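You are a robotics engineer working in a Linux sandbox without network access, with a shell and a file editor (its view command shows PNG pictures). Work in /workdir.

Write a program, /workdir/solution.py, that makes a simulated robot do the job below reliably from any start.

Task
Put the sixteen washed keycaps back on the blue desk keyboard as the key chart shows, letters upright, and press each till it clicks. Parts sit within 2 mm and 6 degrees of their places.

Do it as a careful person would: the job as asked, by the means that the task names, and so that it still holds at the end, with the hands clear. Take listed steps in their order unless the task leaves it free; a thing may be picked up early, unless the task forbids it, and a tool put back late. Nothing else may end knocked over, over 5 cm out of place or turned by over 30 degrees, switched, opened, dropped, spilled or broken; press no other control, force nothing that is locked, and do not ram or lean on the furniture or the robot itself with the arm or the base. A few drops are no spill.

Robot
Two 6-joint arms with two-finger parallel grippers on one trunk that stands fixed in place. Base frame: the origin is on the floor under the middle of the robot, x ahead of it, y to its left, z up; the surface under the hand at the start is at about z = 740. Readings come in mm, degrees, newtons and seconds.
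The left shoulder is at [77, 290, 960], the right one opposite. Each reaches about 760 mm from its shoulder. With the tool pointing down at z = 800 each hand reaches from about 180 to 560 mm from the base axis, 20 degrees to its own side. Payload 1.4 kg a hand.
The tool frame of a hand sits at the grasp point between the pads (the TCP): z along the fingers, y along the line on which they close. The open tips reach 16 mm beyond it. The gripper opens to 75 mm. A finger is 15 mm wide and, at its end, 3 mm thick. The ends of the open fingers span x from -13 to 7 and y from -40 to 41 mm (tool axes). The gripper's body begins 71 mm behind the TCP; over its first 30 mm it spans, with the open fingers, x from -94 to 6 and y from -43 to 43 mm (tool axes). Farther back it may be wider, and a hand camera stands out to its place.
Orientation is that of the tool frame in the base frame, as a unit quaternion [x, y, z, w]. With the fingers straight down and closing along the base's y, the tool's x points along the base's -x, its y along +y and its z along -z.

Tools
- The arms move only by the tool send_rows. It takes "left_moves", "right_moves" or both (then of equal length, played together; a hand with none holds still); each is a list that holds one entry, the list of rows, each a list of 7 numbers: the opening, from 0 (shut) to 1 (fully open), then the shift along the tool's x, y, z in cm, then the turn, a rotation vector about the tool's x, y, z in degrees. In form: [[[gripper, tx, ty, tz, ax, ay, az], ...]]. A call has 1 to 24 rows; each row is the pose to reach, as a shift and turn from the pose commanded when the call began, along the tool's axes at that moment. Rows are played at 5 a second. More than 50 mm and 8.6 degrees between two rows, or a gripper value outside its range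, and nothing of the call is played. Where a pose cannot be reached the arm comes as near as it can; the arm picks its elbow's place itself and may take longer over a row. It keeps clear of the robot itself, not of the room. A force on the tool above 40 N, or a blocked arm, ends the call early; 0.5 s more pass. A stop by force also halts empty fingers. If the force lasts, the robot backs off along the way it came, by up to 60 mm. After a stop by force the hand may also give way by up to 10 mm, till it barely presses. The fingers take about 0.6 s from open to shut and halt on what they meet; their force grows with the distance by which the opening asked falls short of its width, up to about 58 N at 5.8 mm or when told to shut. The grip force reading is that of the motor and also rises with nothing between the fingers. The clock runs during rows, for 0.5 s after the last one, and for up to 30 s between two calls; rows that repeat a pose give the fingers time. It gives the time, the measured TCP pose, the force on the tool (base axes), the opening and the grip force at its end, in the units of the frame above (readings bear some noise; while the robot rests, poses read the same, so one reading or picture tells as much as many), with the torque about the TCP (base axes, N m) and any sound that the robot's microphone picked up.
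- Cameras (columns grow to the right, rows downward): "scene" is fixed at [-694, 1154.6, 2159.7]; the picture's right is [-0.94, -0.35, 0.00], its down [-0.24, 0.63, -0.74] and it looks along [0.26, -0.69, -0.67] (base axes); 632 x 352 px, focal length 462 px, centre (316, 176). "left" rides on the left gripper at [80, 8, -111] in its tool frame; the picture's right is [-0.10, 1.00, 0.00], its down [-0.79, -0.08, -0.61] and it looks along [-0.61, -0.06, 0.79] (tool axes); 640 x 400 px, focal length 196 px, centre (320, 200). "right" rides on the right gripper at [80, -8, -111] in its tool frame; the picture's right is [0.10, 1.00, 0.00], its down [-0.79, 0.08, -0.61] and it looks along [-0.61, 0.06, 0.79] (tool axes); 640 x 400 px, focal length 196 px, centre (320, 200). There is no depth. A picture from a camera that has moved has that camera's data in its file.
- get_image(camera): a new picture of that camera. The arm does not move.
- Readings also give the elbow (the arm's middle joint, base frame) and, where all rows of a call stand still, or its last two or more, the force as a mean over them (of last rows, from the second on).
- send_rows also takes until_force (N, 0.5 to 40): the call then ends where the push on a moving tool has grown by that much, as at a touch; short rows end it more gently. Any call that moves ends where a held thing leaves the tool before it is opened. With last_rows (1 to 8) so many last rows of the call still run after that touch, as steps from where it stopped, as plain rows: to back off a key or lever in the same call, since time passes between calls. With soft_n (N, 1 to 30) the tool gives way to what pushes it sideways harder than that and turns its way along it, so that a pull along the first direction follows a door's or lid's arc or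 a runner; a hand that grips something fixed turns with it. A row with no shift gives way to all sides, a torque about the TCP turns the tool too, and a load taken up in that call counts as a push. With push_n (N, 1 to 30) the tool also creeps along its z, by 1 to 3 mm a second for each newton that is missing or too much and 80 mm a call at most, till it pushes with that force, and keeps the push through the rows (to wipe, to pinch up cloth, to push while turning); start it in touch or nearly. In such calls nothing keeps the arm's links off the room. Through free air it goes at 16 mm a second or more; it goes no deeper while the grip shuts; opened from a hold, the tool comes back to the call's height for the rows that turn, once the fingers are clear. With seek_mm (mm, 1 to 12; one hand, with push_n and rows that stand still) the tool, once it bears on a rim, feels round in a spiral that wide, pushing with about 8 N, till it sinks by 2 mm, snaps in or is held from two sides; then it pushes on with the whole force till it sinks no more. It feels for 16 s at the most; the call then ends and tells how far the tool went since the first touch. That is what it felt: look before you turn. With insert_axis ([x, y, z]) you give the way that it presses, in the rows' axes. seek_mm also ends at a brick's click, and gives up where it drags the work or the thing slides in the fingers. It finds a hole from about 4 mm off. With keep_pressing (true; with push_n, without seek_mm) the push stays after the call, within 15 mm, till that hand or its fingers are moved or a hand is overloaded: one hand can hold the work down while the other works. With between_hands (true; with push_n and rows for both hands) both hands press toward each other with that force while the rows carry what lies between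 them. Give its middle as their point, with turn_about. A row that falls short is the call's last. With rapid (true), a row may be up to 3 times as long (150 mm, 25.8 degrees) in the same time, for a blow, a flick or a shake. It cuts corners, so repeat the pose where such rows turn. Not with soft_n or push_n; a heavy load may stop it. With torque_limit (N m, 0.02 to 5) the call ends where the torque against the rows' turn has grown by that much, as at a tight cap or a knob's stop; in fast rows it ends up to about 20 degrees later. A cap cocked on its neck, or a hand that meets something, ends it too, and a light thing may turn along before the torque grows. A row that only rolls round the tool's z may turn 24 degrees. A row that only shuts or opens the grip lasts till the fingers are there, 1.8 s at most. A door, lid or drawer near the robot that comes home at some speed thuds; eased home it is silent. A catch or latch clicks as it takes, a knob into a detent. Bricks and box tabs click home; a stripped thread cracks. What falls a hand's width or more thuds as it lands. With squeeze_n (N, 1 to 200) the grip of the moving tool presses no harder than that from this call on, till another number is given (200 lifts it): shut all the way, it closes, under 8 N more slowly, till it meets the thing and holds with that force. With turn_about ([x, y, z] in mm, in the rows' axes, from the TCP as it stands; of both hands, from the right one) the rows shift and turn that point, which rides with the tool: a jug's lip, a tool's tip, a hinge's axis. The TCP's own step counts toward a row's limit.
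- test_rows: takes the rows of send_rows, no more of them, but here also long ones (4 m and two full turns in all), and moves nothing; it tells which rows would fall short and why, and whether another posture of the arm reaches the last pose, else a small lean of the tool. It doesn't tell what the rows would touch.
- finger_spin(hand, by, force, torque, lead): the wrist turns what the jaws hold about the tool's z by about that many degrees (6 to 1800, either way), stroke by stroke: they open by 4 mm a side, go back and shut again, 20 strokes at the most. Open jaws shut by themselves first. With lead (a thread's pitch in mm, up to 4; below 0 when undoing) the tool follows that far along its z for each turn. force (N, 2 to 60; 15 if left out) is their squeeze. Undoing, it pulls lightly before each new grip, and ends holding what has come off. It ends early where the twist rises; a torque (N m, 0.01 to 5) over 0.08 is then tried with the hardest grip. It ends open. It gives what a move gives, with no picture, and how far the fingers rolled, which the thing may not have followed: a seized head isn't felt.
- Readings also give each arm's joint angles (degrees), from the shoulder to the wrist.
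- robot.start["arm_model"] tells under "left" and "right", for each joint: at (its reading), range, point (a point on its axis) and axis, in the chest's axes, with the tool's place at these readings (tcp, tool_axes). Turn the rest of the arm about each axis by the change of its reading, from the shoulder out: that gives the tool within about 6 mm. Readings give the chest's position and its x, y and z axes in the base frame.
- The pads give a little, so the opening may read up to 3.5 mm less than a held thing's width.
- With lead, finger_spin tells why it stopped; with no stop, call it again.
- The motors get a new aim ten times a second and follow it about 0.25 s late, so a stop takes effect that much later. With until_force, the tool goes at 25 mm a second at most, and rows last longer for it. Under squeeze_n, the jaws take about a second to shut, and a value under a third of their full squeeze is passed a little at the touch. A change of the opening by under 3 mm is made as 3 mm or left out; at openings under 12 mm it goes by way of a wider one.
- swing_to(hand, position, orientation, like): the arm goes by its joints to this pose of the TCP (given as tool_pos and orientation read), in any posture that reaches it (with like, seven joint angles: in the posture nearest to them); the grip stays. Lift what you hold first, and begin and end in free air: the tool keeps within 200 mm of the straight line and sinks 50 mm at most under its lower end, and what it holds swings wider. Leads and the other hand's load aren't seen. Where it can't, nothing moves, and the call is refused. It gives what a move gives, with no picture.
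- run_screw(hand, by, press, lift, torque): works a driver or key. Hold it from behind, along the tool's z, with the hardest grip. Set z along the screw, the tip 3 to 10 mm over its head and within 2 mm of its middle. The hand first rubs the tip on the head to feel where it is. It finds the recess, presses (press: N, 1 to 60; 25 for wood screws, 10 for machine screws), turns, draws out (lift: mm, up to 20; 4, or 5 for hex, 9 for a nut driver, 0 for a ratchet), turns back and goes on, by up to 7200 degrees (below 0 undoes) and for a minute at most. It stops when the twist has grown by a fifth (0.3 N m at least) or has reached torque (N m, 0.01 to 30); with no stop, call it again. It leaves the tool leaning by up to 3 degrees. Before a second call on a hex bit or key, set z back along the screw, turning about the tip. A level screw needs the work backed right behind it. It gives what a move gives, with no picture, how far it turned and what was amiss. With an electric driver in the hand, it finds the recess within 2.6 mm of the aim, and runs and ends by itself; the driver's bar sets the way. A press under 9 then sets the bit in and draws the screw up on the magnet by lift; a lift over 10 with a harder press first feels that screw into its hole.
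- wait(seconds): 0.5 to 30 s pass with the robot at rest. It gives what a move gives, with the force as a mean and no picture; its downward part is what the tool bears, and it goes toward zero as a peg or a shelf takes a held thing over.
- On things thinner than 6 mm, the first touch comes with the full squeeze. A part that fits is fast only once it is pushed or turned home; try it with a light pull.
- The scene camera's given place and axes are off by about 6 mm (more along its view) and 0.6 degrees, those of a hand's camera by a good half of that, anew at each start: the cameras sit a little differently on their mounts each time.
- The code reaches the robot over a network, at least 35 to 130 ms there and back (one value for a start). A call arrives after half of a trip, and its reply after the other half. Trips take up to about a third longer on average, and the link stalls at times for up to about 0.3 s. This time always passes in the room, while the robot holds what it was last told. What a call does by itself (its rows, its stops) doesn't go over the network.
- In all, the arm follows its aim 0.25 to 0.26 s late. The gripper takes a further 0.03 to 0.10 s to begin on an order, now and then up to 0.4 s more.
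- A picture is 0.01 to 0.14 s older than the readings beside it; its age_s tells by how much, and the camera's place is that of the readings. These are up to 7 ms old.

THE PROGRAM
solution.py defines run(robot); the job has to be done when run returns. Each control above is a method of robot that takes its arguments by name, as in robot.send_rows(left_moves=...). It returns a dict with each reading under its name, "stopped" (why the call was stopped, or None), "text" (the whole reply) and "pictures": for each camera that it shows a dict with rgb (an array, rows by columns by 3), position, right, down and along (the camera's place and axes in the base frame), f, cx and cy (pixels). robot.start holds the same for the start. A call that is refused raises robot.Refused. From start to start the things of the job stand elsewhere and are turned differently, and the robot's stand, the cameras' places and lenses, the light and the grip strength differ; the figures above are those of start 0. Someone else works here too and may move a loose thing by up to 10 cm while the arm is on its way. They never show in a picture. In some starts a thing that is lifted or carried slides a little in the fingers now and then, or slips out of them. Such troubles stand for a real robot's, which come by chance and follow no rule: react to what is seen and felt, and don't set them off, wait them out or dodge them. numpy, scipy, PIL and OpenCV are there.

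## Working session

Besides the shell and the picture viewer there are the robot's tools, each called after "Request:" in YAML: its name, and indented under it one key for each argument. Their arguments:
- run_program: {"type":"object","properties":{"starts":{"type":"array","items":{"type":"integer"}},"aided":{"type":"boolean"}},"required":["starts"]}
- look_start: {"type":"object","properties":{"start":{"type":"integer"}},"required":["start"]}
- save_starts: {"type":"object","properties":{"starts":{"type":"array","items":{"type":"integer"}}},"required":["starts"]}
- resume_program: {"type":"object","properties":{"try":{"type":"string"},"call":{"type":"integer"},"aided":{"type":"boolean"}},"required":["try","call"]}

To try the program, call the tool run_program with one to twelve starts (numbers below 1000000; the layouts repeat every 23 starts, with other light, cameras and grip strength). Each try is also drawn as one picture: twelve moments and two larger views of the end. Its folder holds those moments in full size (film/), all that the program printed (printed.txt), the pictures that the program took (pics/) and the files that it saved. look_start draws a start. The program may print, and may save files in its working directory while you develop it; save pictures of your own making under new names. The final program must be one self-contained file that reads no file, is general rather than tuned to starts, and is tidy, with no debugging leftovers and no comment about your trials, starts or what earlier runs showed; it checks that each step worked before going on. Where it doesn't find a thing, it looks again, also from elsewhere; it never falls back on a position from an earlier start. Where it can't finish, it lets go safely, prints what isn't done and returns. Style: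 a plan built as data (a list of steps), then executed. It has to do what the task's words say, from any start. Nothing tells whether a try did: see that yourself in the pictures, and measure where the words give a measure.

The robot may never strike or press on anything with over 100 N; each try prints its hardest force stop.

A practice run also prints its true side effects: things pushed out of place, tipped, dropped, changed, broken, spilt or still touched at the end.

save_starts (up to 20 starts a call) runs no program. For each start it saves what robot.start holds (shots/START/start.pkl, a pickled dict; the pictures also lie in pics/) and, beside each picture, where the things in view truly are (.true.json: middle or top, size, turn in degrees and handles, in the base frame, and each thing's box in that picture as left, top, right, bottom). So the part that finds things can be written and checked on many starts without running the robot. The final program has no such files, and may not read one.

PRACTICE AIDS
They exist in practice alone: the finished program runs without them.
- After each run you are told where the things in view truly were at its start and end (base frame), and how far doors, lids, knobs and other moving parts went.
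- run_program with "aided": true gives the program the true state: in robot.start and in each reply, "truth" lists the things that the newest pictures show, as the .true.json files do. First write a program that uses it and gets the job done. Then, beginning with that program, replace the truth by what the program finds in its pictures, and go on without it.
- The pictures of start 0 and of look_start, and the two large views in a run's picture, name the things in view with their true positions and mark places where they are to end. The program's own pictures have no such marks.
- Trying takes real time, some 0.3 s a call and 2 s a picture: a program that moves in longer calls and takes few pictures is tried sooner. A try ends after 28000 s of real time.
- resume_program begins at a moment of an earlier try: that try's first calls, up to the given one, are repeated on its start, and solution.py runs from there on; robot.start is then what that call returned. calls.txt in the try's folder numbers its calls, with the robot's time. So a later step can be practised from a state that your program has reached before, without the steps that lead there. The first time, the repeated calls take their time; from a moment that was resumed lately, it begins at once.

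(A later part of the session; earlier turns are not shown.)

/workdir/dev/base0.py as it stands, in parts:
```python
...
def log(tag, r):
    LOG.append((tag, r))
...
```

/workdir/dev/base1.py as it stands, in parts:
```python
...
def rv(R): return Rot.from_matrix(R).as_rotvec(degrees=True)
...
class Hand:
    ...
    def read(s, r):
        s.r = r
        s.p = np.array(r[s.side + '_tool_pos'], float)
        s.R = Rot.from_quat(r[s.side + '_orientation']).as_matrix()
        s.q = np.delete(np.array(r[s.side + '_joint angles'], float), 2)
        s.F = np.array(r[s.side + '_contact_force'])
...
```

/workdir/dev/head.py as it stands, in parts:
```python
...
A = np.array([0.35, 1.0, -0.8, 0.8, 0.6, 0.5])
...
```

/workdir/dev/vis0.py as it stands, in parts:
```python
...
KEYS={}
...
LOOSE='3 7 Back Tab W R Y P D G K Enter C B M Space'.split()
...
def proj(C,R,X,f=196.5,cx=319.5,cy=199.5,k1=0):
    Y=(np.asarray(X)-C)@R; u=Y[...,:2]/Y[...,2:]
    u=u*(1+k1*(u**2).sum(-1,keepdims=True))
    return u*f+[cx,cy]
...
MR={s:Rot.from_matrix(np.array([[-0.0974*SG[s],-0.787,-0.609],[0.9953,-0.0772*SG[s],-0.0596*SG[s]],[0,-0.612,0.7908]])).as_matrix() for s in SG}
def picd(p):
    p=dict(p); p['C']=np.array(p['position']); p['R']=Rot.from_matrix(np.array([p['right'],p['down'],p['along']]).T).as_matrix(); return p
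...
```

```bash
cd /workdir; cat dev/head.py; cat dev/strip.py; cat /tmp/f1.py; cat solution.py | tail -40; ls runs/014_start3 runs/014_start3/pics
```

```text
import numpy as np, cv2, json, glob, pickle, os
from scipy.spatial.transform import Rotation as Rot
from scipy.optimize import least_squares
import numpy as np, cv2, time, pickle, os
from scipy.spatial.transform import Rotation as Rot
np.set_printoptions(precision=2, suppress=True, linewidth=200)
DOWN = np.diag([-1.0, 1.0, -1.0])
def rz(a): return Rot.from_euler('z', a, degrees=True).as_matrix()
def ry(a): return Rot.from_euler('y', a, degrees=True).as_matrix()
def rx(a): return Rot.from_euler('x', a, degrees=True).as_matrix()
def rv(R): return Rot.from_matrix(R).as_rotvec(degrees=True)
def vr(v): return Rot.from_rotvec(v, degrees=True).as_matrix()
LOG = []
def dump(): pickle.dump(LOG, open('log.pkl', 'wb'))
SG = {'left': 1, 'right': -1}
WT = np.array([44.0, 0, 166.3])
LO = np.array([-148, -88, 16, -88, 2, -118.]); HI = np.array([173, 118, 175, 88, 178, 118.])
FORE = np.hypot(245, 60); FA = np.degrees(np.arctan2(245, 60))
def fk(side, q):
    s = SG[side]; a2 = np.radians(q[1]); a3 = np.radians(q[1] + q[2] - 90 + FA); th = q[1] + q[2] + q[3] - 180
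    r = 20 + 264 * np.sin(a2) + FORE * np.sin(a3) - 74 * np.sin(np.radians(th))
    z = 960 + 264 * np.cos(a2) + FORE * np.cos(a3) - 74 * np.cos(np.radians(th))
    A = rz(-s * q[0]); R = A @ ry(th) @ rx(s * (q[4] - 90)) @ rz(s * q[5]) @ DOWN
    return np.array([60, 300 * s, 0]) + A @ [r, 0, z] + R @ WT, R
def ik(side, p, R):
    s = SG[side]; W = np.array(p) - R @ WT - [60, 300 * s, 960]
    az = np.degrees(np.arctan2(W[1], W[0])); M = rz(-az) @ R @ DOWN
    th = np.arctan2(M[0, 2], M[2, 2]); b = -np.arcsin(M[1, 2]); c = np.arctan2(M[1, 0], M[1, 1])
    r = np.hypot(W[0], W[1]) - 20 + 74 * np.sin(th); z = W[2] + 74 * np.cos(th)
    k = (r * r + z * z - 264 ** 2 - FORE ** 2) / (2 * 264 * FORE)
    if abs(k) > 1: return None
    e = np.arccos(k); a2 = np.degrees(np.arctan2(r, z) - np.arctan2(FORE * np.sin(e), 264 + FORE * np.cos(e)))
    q3 = np.degrees(e) + 90 - FA
    return np.array([-s * az, a2, q3, np.degrees(th) + 180 - a2 - q3, 90 + s * np.degrees(b), s * np.degrees(c)])
def ok(q, m=2): return q is not None and (q > LO + m).all() and (q < HI - m).all()

class Hand:
    def __init__(s, robot, side):
        s.robot, s.side = robot, side
        s.read(robot.start)
        s.cp, s.cR = s.p.copy(), s.R.copy()
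        s.g = 1.0
    def read(s, r):
        s.r = r
        s.p = np.array(r[s.side + '_tool_pos'], float)
        s.R = Rot.from_quat(r[s.side + '_orientation']).as_matrix()
        s.q = np.delete(np.array(r[s.side + '_joint angles'], float), 2)
        s.F = np.array(r[s.side + '_contact_force'])
    @property
    def cq(s): return ik(s.side, s.cp, s.cR)
    def play(s, poses, g=None, **kw):
        if g is not None: s.g = g
        for i in range(0, len(poses), 18):
            part = poses[i:i + 18]
            rows = [[float(v) for v in (s.g, *(s.cR.T @ (p - s.cp) / 10), *rv(s.cR.T @ R))] for p, R in part]
            r = s.robot.send_rows(**{s.side + '_moves': [rows]}, **kw)
            s.cp, s.cR = np.array(part[-1][0], float), part[-1][1]
            s.read(r)
            if 'now the measured one' in r['text']: s.cp, s.cR = s.p.copy(), s.R.copy()
            LOG.append(('move', s.side, s.cp.copy(), s.cR.copy(), s.g, r))
            if r['stopped']: break
        return r
    def go(s, p, R=None, g=None, step=40, turn=8, hold=0, **kw):
        R = s.cR if R is None else R
        p = np.array(p, float); d = p - s.cp; w = rv(s.cR.T @ R)
        n = max(1, int(np.ceil(max(np.linalg.norm(d) / step, np.linalg.norm(w) / turn))))
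        return s.play([(s.cp + d * i / n, s.cR @ vr(w * i / n)) for i in range(1, n + 1)] + [(p, R)] * hold, g, **kw)
    def goq(s, q, g=None, hold=0, **kw):
        q0 = s.cq
        for n in range(1, 100):
            P = [fk(s.side, q0 + (q - q0) * i / n) for i in range(n + 1)]
            if all(np.linalg.norm(a[0] - b[0]) < 45 and np.linalg.norm(rv(a[1].T @ b[1])) < 8.2 for a, b in zip(P, P[1:])): break
        return s.play(P[1:] + [P[-1]] * hold, g, **kw)
    def show(s, tag=''):
        r = s.r
        print(tag, 't', r['time'], 'cmd', s.cp.round(1), 'err', (s.p - s.cp).round(1), 'dq', s.q - s.cq, 'F', s.F, 'open', r[s.side + '_opening'], r[s.side + '_grip_force'], r['stopped'])
    def look(s, tag=''):
        r = s.robot.get_image(camera=s.side)
        LOG.append(('look', s.side, s.cp.copy(), s.cR.copy(), tag, r))
        return r['pictures'][s.side]
def truth(robot, name):
    for t in robot.start['truth']:
        if name in t['name']: return t

U=19.05
ROWS=[[('Esc',1)]+[(c,1) for c in '1234567890-=']+[('Back',2)],
[('Tab',1.5)]+[(c,1) for c in 'QWERTYUIOP[]']+[('\\',1.5)],
[('Caps',1.75)]+[(c,1) for c in "ASDFGHJKL;'"]+[('Enter',2.25)],
[('Shift',2.25)]+[(c,1) for c in 'ZXCVBNM,./']+[('RShift',2.75)],
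[('Ctrl',1.25),('Fn',1.25),('Alt',1.25),('Space',6.25),('RAlt',1.25),('RFn',1.25),('Menu',1.25),('RCtrl',1.25)]]
KEYS={}
for i,row in enumerate(ROWS):
    x=-7.5
    for n,w in row:
        KEYS[n]=((x+w/2)*U,(2-i)*U,w); x+=w
LOOSE='3 7 Back Tab W R Y P D G K Enter C B M Space'.split()
STEMS=[]
for n in LOOSE:
    for dx in {'Back':(-9.5,9.5),'Enter':(-11.9,11.9),'Space':(-50,0,50)}.get(n,(0,)):
        STEMS.append((KEYS[n][0]+dx,KEYS[n][1],n))
def loadpic(f):
    j=json.load(open(f[:-4]+'.json')); j['rgb']=cv2.imread(f)[:,:,::-1].copy()
    j['C']=np.array(j['position']); j['R']=Rot.from_matrix(np.array([j['right'],j['down'],j['along']]).T).as_matrix(); j['file']=f
    return j
def proj(C,R,X,f=196.5,cx=319.5,cy=199.5,k1=0):
    Y=(np.asarray(X)-C)@R; u=Y[...,:2]/Y[...,2:]
    u=u*(1+k1*(u**2).sum(-1,keepdims=True))
    return u*f+[cx,cy]
def reds(rgb):
    a=rgb.astype(np.float32)
    m=a[...,0]-np.maximum(a[...,1],a[...,2])-np.maximum(0,a[...,1]-a[...,2])*2
    n,l,st,c=cv2.connectedComponentsWithStats((m>25).astype(np.uint8))
    out=[]
    for i in range(1,n):
        if 4<=st[i,4]<250:
            ys,xs=np.nonzero(l==i); w=(m[ys,xs]-20)**2; out.append((xs@w/w.sum(),ys@w/w.sum()))
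    return np.array(out).reshape(-1,2)
def kbtruth(s):
    for c in ('left','right','scene'):
        for t in json.load(open(f'/workdir/shots/{s%23}/pics/000_{c}.true.json'))['things']:
            if 'keyboard' in t['name']: return t
XS=np.array([(x,y,-4.) for x,y,_ in STEMS])
MR={s:Rot.from_matrix(np.array([[-0.0974*SG[s],-0.787,-0.609],[0.9953,-0.0772*SG[s],-0.0596*SG[s]],[0,-0.612,0.7908]])).as_matrix() for s in SG}
def picd(p):
    p=dict(p); p['C']=np.array(p['position']); p['R']=Rot.from_matrix(np.array([p['right'],p['down'],p['along']]).T).as_matrix(); return p
def stempose(p,t,X=XS):
    K=rz(t['yaw']); c=np.array([*t['centre'][:2],766.]); C=K.T@(p['C']-c); R=K.T@p['R']
    pts=reds(p['rgb']); uv=proj(C,R,X); best=None
    for i in range(len(X)):
        for d in pts-uv[i]:
            if np.hypot(*d)>30: continue
            D=np.linalg.norm((uv+d)[:,None]-pts,axis=2).min(1); sc=np.exp(-D**2/50).sum()
            if best is None or sc>best[0]: best=(sc,d)
    if best is None: return None
    uv=uv+best[1]; x=np.zeros(6)
    for th in (9,6,3,1.5,0.7):
        D=np.linalg.norm(uv[:,None]-pts,axis=2); j=D.argmin(1); g=D.min(1)<th
        if g.sum()<6: return None
        r=least_squares(lambda x:(proj(C+x[:3],vr(x[3:])@R,X[g])-pts[j[g]]).ravel(),x,loss='soft_l1',f_scale=.3); x=r.x
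        uv=proj(C+x[:3],vr(x[3:])@R,X)
    return c+K@(C+x[:3]),K@vr(x[3:])@R,g.sum()
OFF = np.array([-0.68, 0.6, -0.27, 0.99, 0.02, 1.62]); CAM = np.array([86.6, 7.9, -111.9])
A = np.array([0.35, 1.0, -0.8, 0.8, 0.6, 0.5])
OUT = open('out.txt', 'w')
def P(*a): print(*a, file=OUT, flush=True)
def extra(r): return [l for l in r['text'].split('\n') if not l.startswith(('left', 'right', 'chest', 'head', 'time'))]
def tp(h): return fk(h.side, h.q + OFF)
TIP = np.array([2, 0, 16.])
def settle(h, p, R, n=3, tol=0.7, amp=1.6, tag=''):
    """p: true place of the finger end's middle"""
    if not hasattr(h, 'bias'): h.bias = np.zeros(3)
    for i in range(n):
        q = ik(h.side, p - R @ TIP + h.bias, R) - OFF
        if np.abs(q - h.cq).max() > 3: h.goq(q)
        h.play([fk(h.side, q + A * (amp - (amp - .2) * k / 11) * (-1) ** k) for k in range(12)] + [fk(h.side, q)])
        a, b = tp(h); e = p - a - b @ TIP
        P(tag, 'settle err', e, 'F', h.F, extra(h.r))
        if np.abs(e).max() < tol: break
        h.bias += e * 0.7
def tr(r, name):
    for t in r['truth']:
        if name in t['name']: return t
def status(h, name, tag):
    h.look(tag); t = tr(LOG[-1][5], name); a, b = tp(h)
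    P(tag, 'tip', a + b @ TIP, 'cmd', fk(h.side, h.cq + OFF)[0] + b @ TIP, 'F', h.F, 'open', h.r[h.side + '_opening'], h.r[h.side + '_grip_force'], t and (t['centre'], t['yaw'], t['tilt'], t['foot_top_z']), extra(h.r), h.r['stopped'])
    return t
import sys,pickle,cv2,numpy as np,glob
def strip(run,sel=None,box=(270,130,370,220),S=3,cols=4,out='/workdir/v/a.png',gain=1.3):
    LG=pickle.load(open(run+'/log.pkl','rb')); ims=[]
    looks=[e for e in LG if e[0]=='look']
    for i,e in enumerate(looks):
        if sel is not None and i not in sel: continue
        im=e[5]['pictures'][e[1]]['rgb'][box[1]:box[3],box[0]:box[2],::-1][::-1,::-1]
        im=cv2.resize(np.clip(im*gain,0,255).astype(np.uint8),None,fx=S,fy=S,interpolation=cv2.INTER_CUBIC)
        cv2.putText(im,f'{i} {e[4]}',(3,14),0,0.5,(0,255,255),1); ims.append(im)
    while len(ims)%cols: ims.append(ims[0]*0)
    cv2.imwrite(out,np.vstack([np.hstack(ims[i:i+cols]) for i in range(0,len(ims),cols)]))
if __name__=='__main__':
    strip(sorted(glob.glob('/workdir/runs/*'))[-1] if sys.argv[1]=='-' else sys.argv[1], eval(sys.argv[2]) if len(sys.argv)>2 else None)
exec(open('/workdir/dev/vis0.py').read())
from scipy.special import erf
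def cover(poly,px,blur):
    a=poly; b=np.roll(poly,-1,0); e=b-a; n=np.c_[-e[:,1],e[:,0]]/np.linalg.norm(e,axis=1)[:,None]
    if ((a.mean(0)-a[0])@n[0])<0: n=-n
    d=px@n.T-(a*n).sum(1)
    return (0.5+0.5*erf(d/blur/1.414)).prod(1)
def chan(rgb):
    a=rgb.astype(np.float32); g=(a[...,1]+a[...,2])/2; r=a[...,0]/np.maximum(g,1)
    al=np.median(r[(r<0.7)&(g>30)]); return a[...,0]-al*g
# sets of pictures with one mount
sets=[]
for s in (3,7,12,17):
  for side in SG:
    fs=sorted(glob.glob(f'/workdir/runs/005_start{s}/pics/*_{side}.png'))[1:]
    if len(fs)<6: continue
    med=np.median([chan(cv2.imread(f)[:,:,::-1]) for f in fs],0) if len(fs)>25 else np.percentile([chan(cv2.imread(f)[:,:,::-1]) for f in fs],20,axis=0)
    sets.append((s,side,med))
ims=[cv2.resize(np.clip(m[160:260,270:370]*4+40,0,255).astype(np.uint8),None,fx=3,fy=3,interpolation=cv2.INTER_CUBIC) for s,side,m in sets]
print([(a,b) for a,b,c in sets]); cv2.imwrite('/workdir/v/a.png',np.hstack(ims))
            r = s.robot.send_rows(**{s.side + '_moves': [rows]}, **kw)
            s.cp, s.cR = np.array(part[-1][0], float), part[-1][1]
            s.read(r)
            if 'now the measured one' in r['text']: s.cp, s.cR = s.p.copy(), s.R.copy()
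            LOG.append(('move', s.side, s.cp.copy(), s.cR.copy(), s.g, r))
            if r['stopped']: break
        return r
    def go(s, p, R=None, g=None, step=40, turn=8, hold=0, **kw):
        R = s.cR if R is None else R
        p = np.array(p, float); d = p - s.cp; w = rv(s.cR.T @ R)
        n = max(1, int(np.ceil(max(np.linalg.norm(d) / step, np.linalg.norm(w) / turn))))
        return s.play([(s.cp + d * i / n, s.cR @ vr(w * i / n)) for i in range(1, n + 1)] + [(p, R)] * hold, g, **kw)
    def goq(s, q, g=None, hold=0, **kw):
        q0 = s.cq
        for n in range(1, 100):
            P = [fk(s.side, q0 + (q - q0) * i / n) for i in range(n + 1)]
            if all(np.linalg.norm(a[0] - b[0]) < 45 and np.linalg.norm(rv(a[1].T @ b[1])) < 8.2 for a, b in zip(P, P[1:])): break
        return s.play(P[1:] + [P[-1]] * hold, g, **kw)
    def show(s, tag=''):
        r = s.r
        print(tag, 't', r['time'], 'cmd', s.cp.round(1), 'err', (s.p - s.cp).round(1), 'dq', s.q - s.cq, 'F', s.F, 'open', r[s.side + '_opening'], r[s.side + '_grip_force'], r['stopped'])
    def look(s, tag=''):
        r = s.robot.get_image(camera=s.side)
        LOG.append(('look', s.side, s.cp.copy(), s.cR.copy(), tag, r))
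        return r['pictures'][s.side]
def truth(robot, name):
    for t in robot.start['truth']:
        if name in t['name']: return t
def run(robot):
    LOG.append(('start', robot.start))
    H = {s: Hand(robot, s) for s in SG}
    for side in SG:
        H[side].goq(ik(side, [260, 330 * SG[side], 960], DOWN))
    for side in SG:
        h = H[side]
        h.goq(ik(side, [260, 380 * SG[side], 800], DOWN))
        for g in (1, .6, .3, .1):
            h.go(h.cp, g=g, hold=3); h.look('fingers')
        h.go(h.cp + [0, 0, 100])
    dump()
runs/014_start3:
calls.txt
film
film.png
log.pkl
pics
printed.txt
solution.py

runs/014_start3/pics:
000_left.json
000_left.png
000_right.json
000_right.png
000_scene.json
000_scene.png
006_left.json
006_left.png
008_left.json
008_left.png
010_left.json
010_left.png
013_left.json
013_left.png
017_right.json
017_right.png
020_right.json
020_right.png
022_right.json
022_right.png
024_right.json
024_right.png
```

```bash
cd /workdir; ls runs/005_start7/pics | grep png | tr '\n' ' '; ls runs/005_start3/pics | grep png | wc -l; python3 -c "
import cv2,numpy as np,glob
ims=[]
for s in (3,7,15):
    fs=sorted(glob.glob(f'runs/014_start{s}/pics/0*_left.png'))[1:]
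    ims.append(np.hstack([cv2.imread(f) for f in fs[:4:2]]))
cv2.imwrite('v/a.png',np.vstack(ims))
"; cat shots/0/pics/000_left.true.json | head -c 1500
```

```text
000_left.png 000_right.png 000_scene.png 008_left.png 013_left.png 018_left.png 024_left.png 030_left.png 035_left.png 040_left.png 045_left.png 050_left.png 056_left.png 062_left.png 067_left.png 072_left.png 077_left.png 082_left.png 086_left.png 091_left.png 097_left.png 103_left.png 109_left.png 115_left.png 120_left.png 126_left.png 130_left.png 136_left.png 140_left.png 146_left.png 150_left.png 156_left.png 160_left.png 165_left.png 169_left.png 174_left.png 179_left.png 185_left.png 189_left.png 195_left.png 199_left.png 207_right.png 211_right.png 216_right.png 220_right.png 224_right.png 228_right.png 233_right.png 237_right.png 242_right.png 247_right.png 251_right.png 257_right.png 261_right.png 265_right.png 269_right.png 274_right.png 279_right.png 283_right.png 288_right.png 293_right.png 297_right.png 301_right.png 306_right.png 310_right.png 314_right.png 318_right.png 323_right.png 327_right.png 332_right.png 336_right.png 342_right.png 346_right.png 350_right.png 355_right.png 361_right.png 365_right.png 21
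{"time_s": 0.0, "things": [{"name": "blue desk keyboard", "centre": [335.0, 152.0, 753.0], "size": [298.0, 108.0, 26.0], "yaw": -82.0, "tilt": 0, "foot_top_z": [740.0, 766.0], "box": [241, 66, 419, 166]}, {"name": "three keycap", "centre": [349.0, -50.0, 745.0], "size": [18.0, 18.0, 11.0], "yaw": 21.0, "tilt": 0, "foot_top_z": [740.0, 751.0], "box": [221, 132, 234, 144]}, {"name": "seven keycap", "centre": [383.0, 368.0, 745.0], "size": [18.0, 18.0, 11.0], "yaw": -117.0, "tilt": 0, "foot_top_z": [740.0, 751.0], "box": [436, 130, 450, 142]}, {"name": "back keycap", "centre": [285.0, -187.0, 745.0], "size": [37.0, 18.0, 11.0], "yaw": -177.0, "tilt": 0, "foot_top_z": [740.0, 751.0], "box": [126, 98, 152, 122]}, {"name": "tab keycap", "centre": [500.0, -84.0, 745.0], "size": [28.0, 18.0, 11.0], "yaw": 105.0, "tilt": 0, "foot_top_z": [740.0, 751.0], "box": [231, 196, 244, 206]}, {"name": "letter w keycap", "centre": [374.0, -231.0, 745.0], "size": [18.0, 18.0, 11.0], "yaw": -125.0, "tilt": 0, "foot_top_z": [740.0, 751.0], "box": [141, 153, 153, 164]}, {"name": "letter r keycap", "centre": [471.0, 137.0, 745.0], "size": [18.0, 18.0, 11.0], "yaw": -90.0, "tilt": 0, "foot_top_z": [740.0, 751.0], "box": [323, 179, 331, 188]}, {"name": "letter y keycap", "centre": [537.0, 97.0, 745.0], "size": [18.0, 18.0, 11.0], "yaw": -118.0, "tilt": 0, "foot_top_z": [740.0, 751.0], "box": [309, 203, 318, 212]}, {"name": "letter p keycap", "centre": [562.0, -247.0, 745.0], "size": [18.0, 18.0, 11.0],
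```

View /workdir/v/a.png

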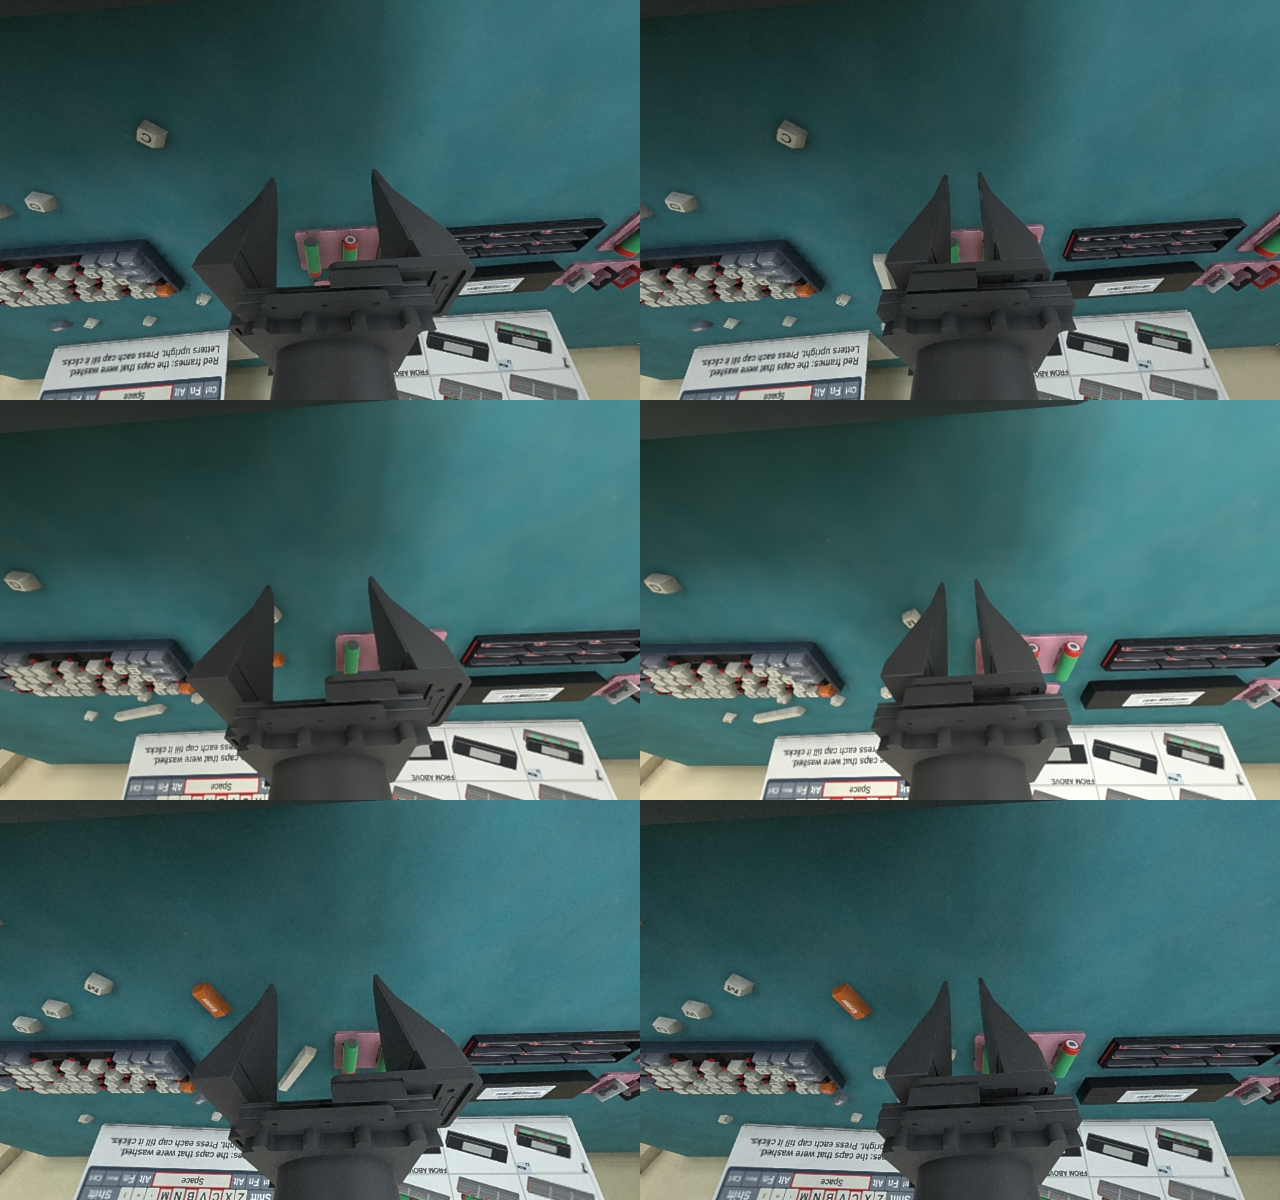

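```bash
cd /workdir; python3 -c "
import cv2,numpy as np,glob
ims=[]
for s,side in ((3,'left'),(7,'right'),(15,'left')):
    fs=sorted(glob.glob(f'runs/014_start{s}/pics/0*_{side}.png'))[1:]
    im=cv2.imread(fs[0])[160:230,245:400]
    ims.append(cv2.resize(np.clip(im*2.2,0,255).astype(np.uint8),None,fx=5,fy=5,interpolation=cv2.INTER_NEAREST))
cv2.imwrite('v/a.png',np.vstack(ims))
"
cat > dev/lay.py <<'E'
import json,pickle
NM={'three':'3','seven':'7','back':'Back','tab':'Tab','enter':'Enter','space':'Space'}
def short(n):
    w=n.split()
    if w[-1]!='keycap' and 'space' not in n: return n
    return w[1].upper() if w[0]=='letter' else NM.get(w[0],n)
def layout(s):
    d={}
    for c in ('left','right','scene'):
        for t in json.load(open(f'/workdir/shots/{s%23}/pics/000_{c}.true.json'))['things']: d[short(t['name'])]=t
    return d
if __name__=='__main__':
    for s in range(23):
        d=layout(s); k=d['blue desk keyboard']
        print(s,len([n for n in d if len(n)<6]),k['centre'][:2],k['yaw'],[(n,t['centre'],t['size'],t['yaw']) for n,t in d.items() if len(n)>5 and 'keyb' not in n] if s<3 else [(n[:9],t['centre'][:2],t['yaw']) for n,t in d.items() if 'chart' in n])
E
python3 dev/lay.py
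```

```text
0 15 [335.0, 152.0] -82.0 []
1 15 [470.0, -50.0] -89.0 []
2 15 [410.0, -110.0] 94.0 []
3 15 [417.0, 1.0] -90.0 []
4 15 [289.0, 2.0] 38.0 []
5 15 [472.0, 100.0] -90.0 []
6 15 [464.0, 42.0] -94.0 []
7 15 [416.0, 27.0] -91.0 []
8 15 [480.0, 46.0] -91.0 []
9 15 [428.0, -19.0] -90.0 []
10 15 [513.0, -263.0] -6.0 []
11 15 [383.0, 46.0] -3.0 []
12 15 [422.0, -50.0] -90.0 []
13 15 [356.0, 92.0] -91.0 []
14 15 [423.0, 103.0] -88.0 []
15 15 [424.0, 30.0] -91.0 []
16 15 [522.0, -115.0] -89.0 []
17 15 [419.0, 31.0] -89.0 []
18 15 [388.0, 78.0] -90.0 []
19 15 [436.0, 99.0] -89.0 []
20 15 [440.0, -24.0] -92.0 []
21 15 [304.0, 34.0] -103.0 []
22 15 [430.0, 8.0] -90.0 []
```

View /workdir/v/a.png

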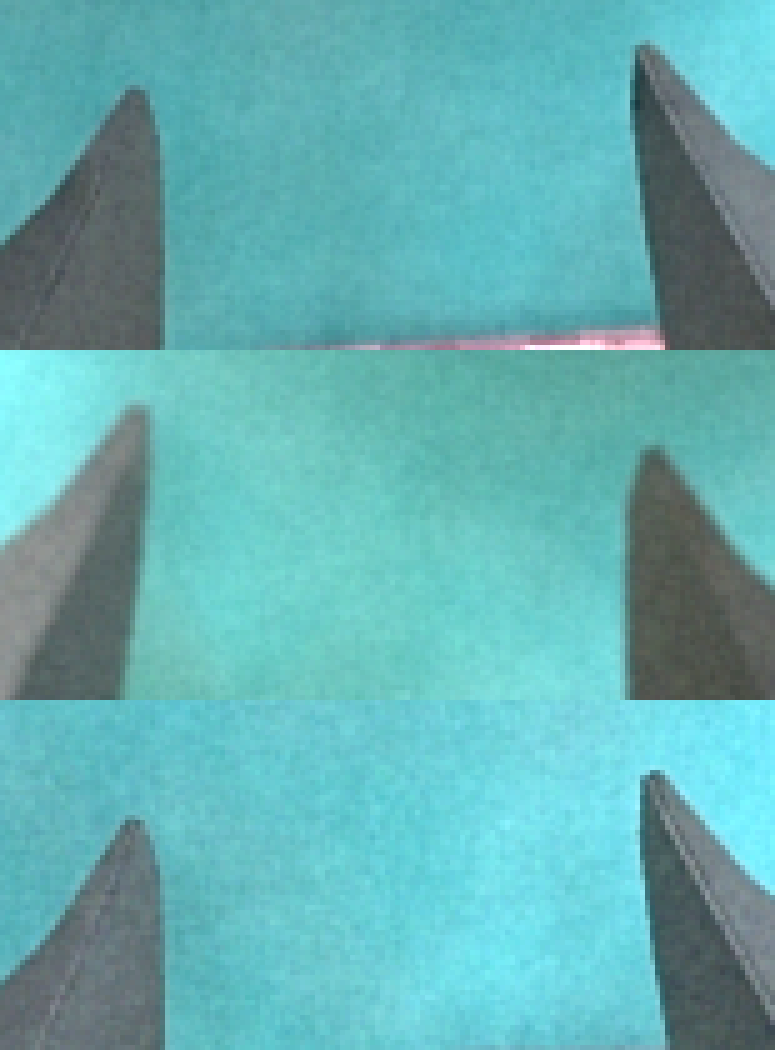

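```bash
cd /workdir; cat > /tmp/f2.py <<'E'
exec(open('/workdir/dev/vis0.py').read())
from scipy.special import erf
def cover(pts,px,blur):
    a=pts[cv2.convexHull(pts.astype(np.float32),returnPoints=False)[:,0]]; e=np.roll(a,-1,0)-a; n=np.c_[-e[:,1],e[:,0]]/np.linalg.norm(e,axis=1)[:,None]
    d=px@n.T-(a*n).sum(1)
    return (0.5+0.5*erf(d/blur/1.414)).prod(1)
D=[]
for s in (3,7,15):
    LG=pickle.load(open(f'/workdir/runs/014_start{s}/log.pkl','rb')); last={}
    for e in LG:
        if e[0]=='move': last[e[1]]=e[5]
        if e[0]=='look':
            side=e[1]; r=last[side]; p=picd(e[5]['pictures'][side]); R=Rot.from_quat(r[side+'_orientation']).as_matrix()
            D.append(dict(s=s,side=side,w=r[side+'_opening'],rgb=p['rgb'],Rm=R.T@p['R'],Cm=R.T@(p['C']-r[side+'_tool_pos']),f=p['f']))
for d in D[::4]: print(d['s'],d['side'],d['w'],d['Cm'],rv(d['Rm'].T@MR[d['side']]),d['f'])
def pts(sh,w,sg):
    t0,xb,sl,t1,x1=sh; L=20
    P=np.array([(7,0,16),(7,t0,16),(xb,0,16),(xb,t0,16),(xb-sl*L,0,16-L),(xb-sl*L,t1,16-L),(7+x1,t1,16-L),(7+x1,0,16-L)],float)
    P[:,1]=sg*(P[:,1]+w/2); return P
def tchan(rgb):
    a=rgb.astype(float); g=(a[...,1]+a[...,2])/2; be=np.median((g/np.maximum(a[...,0],1))[330:390,290:350]); return g-be*a[...,0]
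def res(d,sg,C,sh,blur):
    px,t=d['win'][sg]; m=cover(proj(C,MR[d['side']],pts(sh,d['w'],sg)),px,blur)
    o=px-px.mean(0); A=np.c_[m,(1-m)[:,None]*np.c_[np.ones(len(m)),o]]
    c=np.linalg.lstsq(A,t,rcond=None)[0]; return (t-A@c)/np.percentile(t,70)
def window(d,C):
    T=tchan(d['rgb']); d['win']={}
    for sg in (1,-1):
        u,v=proj(C,MR[d['side']],[7,sg*(d['w']/2+1.5),16]).round().astype(int)
        hw=min(12,int(d['w']*.66)+1)
        U_,V_=np.meshgrid(np.arange(u-(hw if sg>0 else 14),u+(14 if sg>0 else hw)+1),np.arange(v-8,v+15)); d['win'][sg]=(np.c_[U_.ravel(),V_.ravel()].astype(float),T[V_.ravel(),U_.ravel()])
sh=np.array([2.5,-3,1,5,0.]); G=[[d for d in D[i:i+3]] for i in range(0,len(D),4)]; X=[]
for g in G:
    x=np.r_[g[0]['Cm'],2.]
    for it in range(3):
        for d in g: window(d,x[:3])
        x=least_squares(lambda x:np.concatenate([res(d,sg,x[:3],sh,x[3] if it else 3) for d in g for sg in (1,-1)]),x,loss='soft_l1',f_scale=.1,diff_step=1e-4).x
    X.append(x); print(g[0]['s'],g[0]['side'],x)
def f(z): return np.concatenate([res(d,sg,z[5+4*i:8+4*i],z[:5],z[8+4*i]) for i,g in enumerate(G) for d in g for sg in (1,-1)])
z=least_squares(f,np.r_[sh+.01,np.ravel(X)],loss='soft_l1',f_scale=.1,max_nfev=15).x
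print(z[:5]); sh=z[:5]
for i,g in enumerate(G):
    x=z[5+4*i:9+4*i]; print(g[0]['s'],g[0]['side'],x,[round(res(d,sg,x[:3],sh,x[3]).std(),3) for d in g for sg in (1,-1)])
    for d in g:
        o=[]
        for sg in (1,-1):
            y=least_squares(lambda y:res(d,sg,x[:3]+MR[d['side']][:,:2]@y,sh,x[3]),[.01,.01],loss='soft_l1',f_scale=.1).x; o.append(y)
        print('   ',d['w'],np.ravel(o))
E
python3 /tmp/f2.py
```

```text
3 left 74.9 [  80.86    7.81 -110.1 ] [ 0.01  0.09 -0.01] 196.5
3 right 74.9 [  80.8    -7.86 -111.5 ] [-0.03  0.09  0.09] 196.5
7 left 74.9 [  80.51    7.78 -110.34] [-0.01  0.07 -0.01] 196.5
7 right 74.9 [  80.26   -8.24 -111.44] [-0.07 -0.01 -0.04] 196.5
15 left 75.0 [  80.63    7.64 -110.24] [-0.04 -0.04 -0.05] 196.5
15 right 75.0 [  80.71   -8.42 -111.03] [-0.03 -0.13  0.04] 196.5
3 left [  81.25    5.62 -114.39    1.35]
3 right [  79.86   -8.93 -109.71    1.63]
7 left [  85.31    8.55 -110.43    1.41]
7 right [  81.36  -11.14 -112.6     1.78]
15 left [  83.55    5.32 -109.4     1.44]
15 right [  82.63   -5.7  -109.69    1.73]
[ 2.64 -7.89 -0.69  6.82 -1.1 ]
3 left [  81.64    5.66 -114.06    1.22] [np.float64(0.03), np.float64(0.033), np.float64(0.028), np.float64(0.031), np.float64(0.026), np.float64(0.035)]
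    74.9 [-0.04 -0.06 -0.06  0.08]
    45.0 [ 0.01 -0.02 -0.05  0.02]
    23.0 [-0.04 -0.09  0.12 -0.07]
3 right [  80.14   -8.97 -109.26    1.38] [np.float64(0.03), np.float64(0.028), np.float64(0.039), np.float64(0.028), np.float64(0.043), np.float64(0.033)]
    74.9 [ 0.07 -0.07 -0.01  0.06]
    45.0 [-0.05 -0.03 -0.05  0.07]
    23.0 [-0.1  -0.14  0.08 -0.03]
7 left [  85.65    8.57 -110.06    1.23] [np.float64(0.026), np.float64(0.026), np.float64(0.03), np.float64(0.028), np.float64(0.023), np.float64(0.037)]
    74.9 [-0.04  0.01  0.01 -0.  ]
    45.1 [ 0.11  0.1  -0.09  0.05]
    23.1 [-0.07 -0.11  0.09 -0.13]
7 right [  81.55  -11.18 -111.95    1.5 ] [np.float64(0.032), np.float64(0.03), np.float64(0.033), np.float64(0.028), np.float64(0.031), np.float64(0.024)]
    74.9 [-0.07 -0.04  0.02 -0.07]
    45.1 [ 0.04  0.07 -0.   -0.05]
    23.1 [ 0.08  0.16 -0.02 -0.01]
15 left [  83.88    5.35 -109.03    1.24] [np.float64(0.038), np.float64(0.042), np.float64(0.04), np.float64(0.041), np.float64(0.03), np.float64(0.05)]
    75.0 [ 0.02  0.2  -0.12 -0.15]
    45.0 [ 0.03  0.05  0.01 -0.16]
    23.0 [-0.03 -0.07  0.22 -0.09]
15 right [  82.85   -5.75 -109.15    1.48] [np.float64(0.035), np.float64(0.031), np.float64(0.032), np.float64(0.038), np.float64(0.031), np.float64(0.026)]
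    75.0 [ 0.03  0.07 -0.06  0.01]
    45.0 [-0.    0.06  0.15 -0.31]
    23.0 [-0.03  0.09  0.1  -0.14]
```

```bash
cd /workdir; cat > /tmp/s1.py <<'E'
exec(open('/workdir/dev/vis0.py').read())
V=pickle.load(open('dev/views.pkl','rb')); print(type(V),len(V)); v=V[0]; print({k:(getattr(x,'shape',x)) for k,x in v.items()} if isinstance(v,dict) else [getattr(x,'shape',x) for x in v])
E
python3 /tmp/s1.py
```

```text
<class 'list'> 77
{'s': 3, 'file': '/workdir/runs/005_start3/pics/008_left.png', 'C0': (3,), 'R0': (3, 3), 'C': (3,), 'R': (3, 3), 'idx': (17,), 'pts': (17, 2)}
```

```bash
cd /workdir; cat > /tmp/s1.py <<'E'
exec(open('/workdir/dev/vis0.py').read())
V=pickle.load(open('dev/views.pkl','rb'))
S=4
gx,gy=np.meshgrid((np.arange(310*S)+.5)/S-155,60-(np.arange(120*S)+.5)/S)
def handmask(w=19):
    m=np.ones((400,640),np.uint8)
    cv2.fillPoly(m,[np.array([(295,168),(345,168),(420,250),(430,350),(400,400),(250,400),(222,330),(228,250)])],0); return m
HM=handmask()
def rect(v,z):
    X=np.stack([gx,gy,gx*0+z],-1); uv=proj(v['C'],v['R'],X).astype(np.float32); d=X-v['C']; dist=np.linalg.norm(d,axis=2); dep=d@v['R'][:,2]
    im=cv2.remap(v['im'],uv[...,0],uv[...,1],cv2.INTER_CUBIC); m=cv2.remap(HM,uv[...,0],uv[...,1],cv2.INTER_NEAREST)*(dep>0)
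    res=(196.5**2*v['C'][2]/np.maximum(dep,1)**3)
    return im,m*res**2*(v['C'][2]/dist)**4
for v in V:
    a=cv2.imread(v['file']).astype(np.float32); v['im']=a
    im,w=rect(v,-1); g=(w>0)&(abs(gx)<110)&(abs(gy)<28); v['im']=a/np.percentile(im[g],85,axis=0).astype(np.float32)
for z in (-2,-1.5,-1,-.5,0):
    A=0;W=0
    for v in V:
        im,w=rect(v,z); A=A+im*w[...,None];W=W+w
    A=A/np.maximum(W,1e-9)[...,None]; g=cv2.GaussianBlur(A.mean(2),(0,0),1)-cv2.GaussianBlur(A.mean(2),(0,0),4)
    m=np.zeros(gx.shape,bool)
    for n,(x,y,w) in KEYS.items():
        if n not in LOOSE: m|=(abs(gx-x)<4.5)&(abs(gy-y)<4.5)
    print(z,g[m].std())
    if z==-1: cv2.imwrite('v/a.png',np.clip(A*220,0,255).astype(np.uint8)); np.save('/tmp/kbavg.npy',A)
E
python3 /tmp/s1.py
```

```text
-2 0.11312673980792341
-1.5 0.1199719341958957
-1 0.11356898876498715
-0.5 0.0967639042158918
0 0.0777155140734823
```

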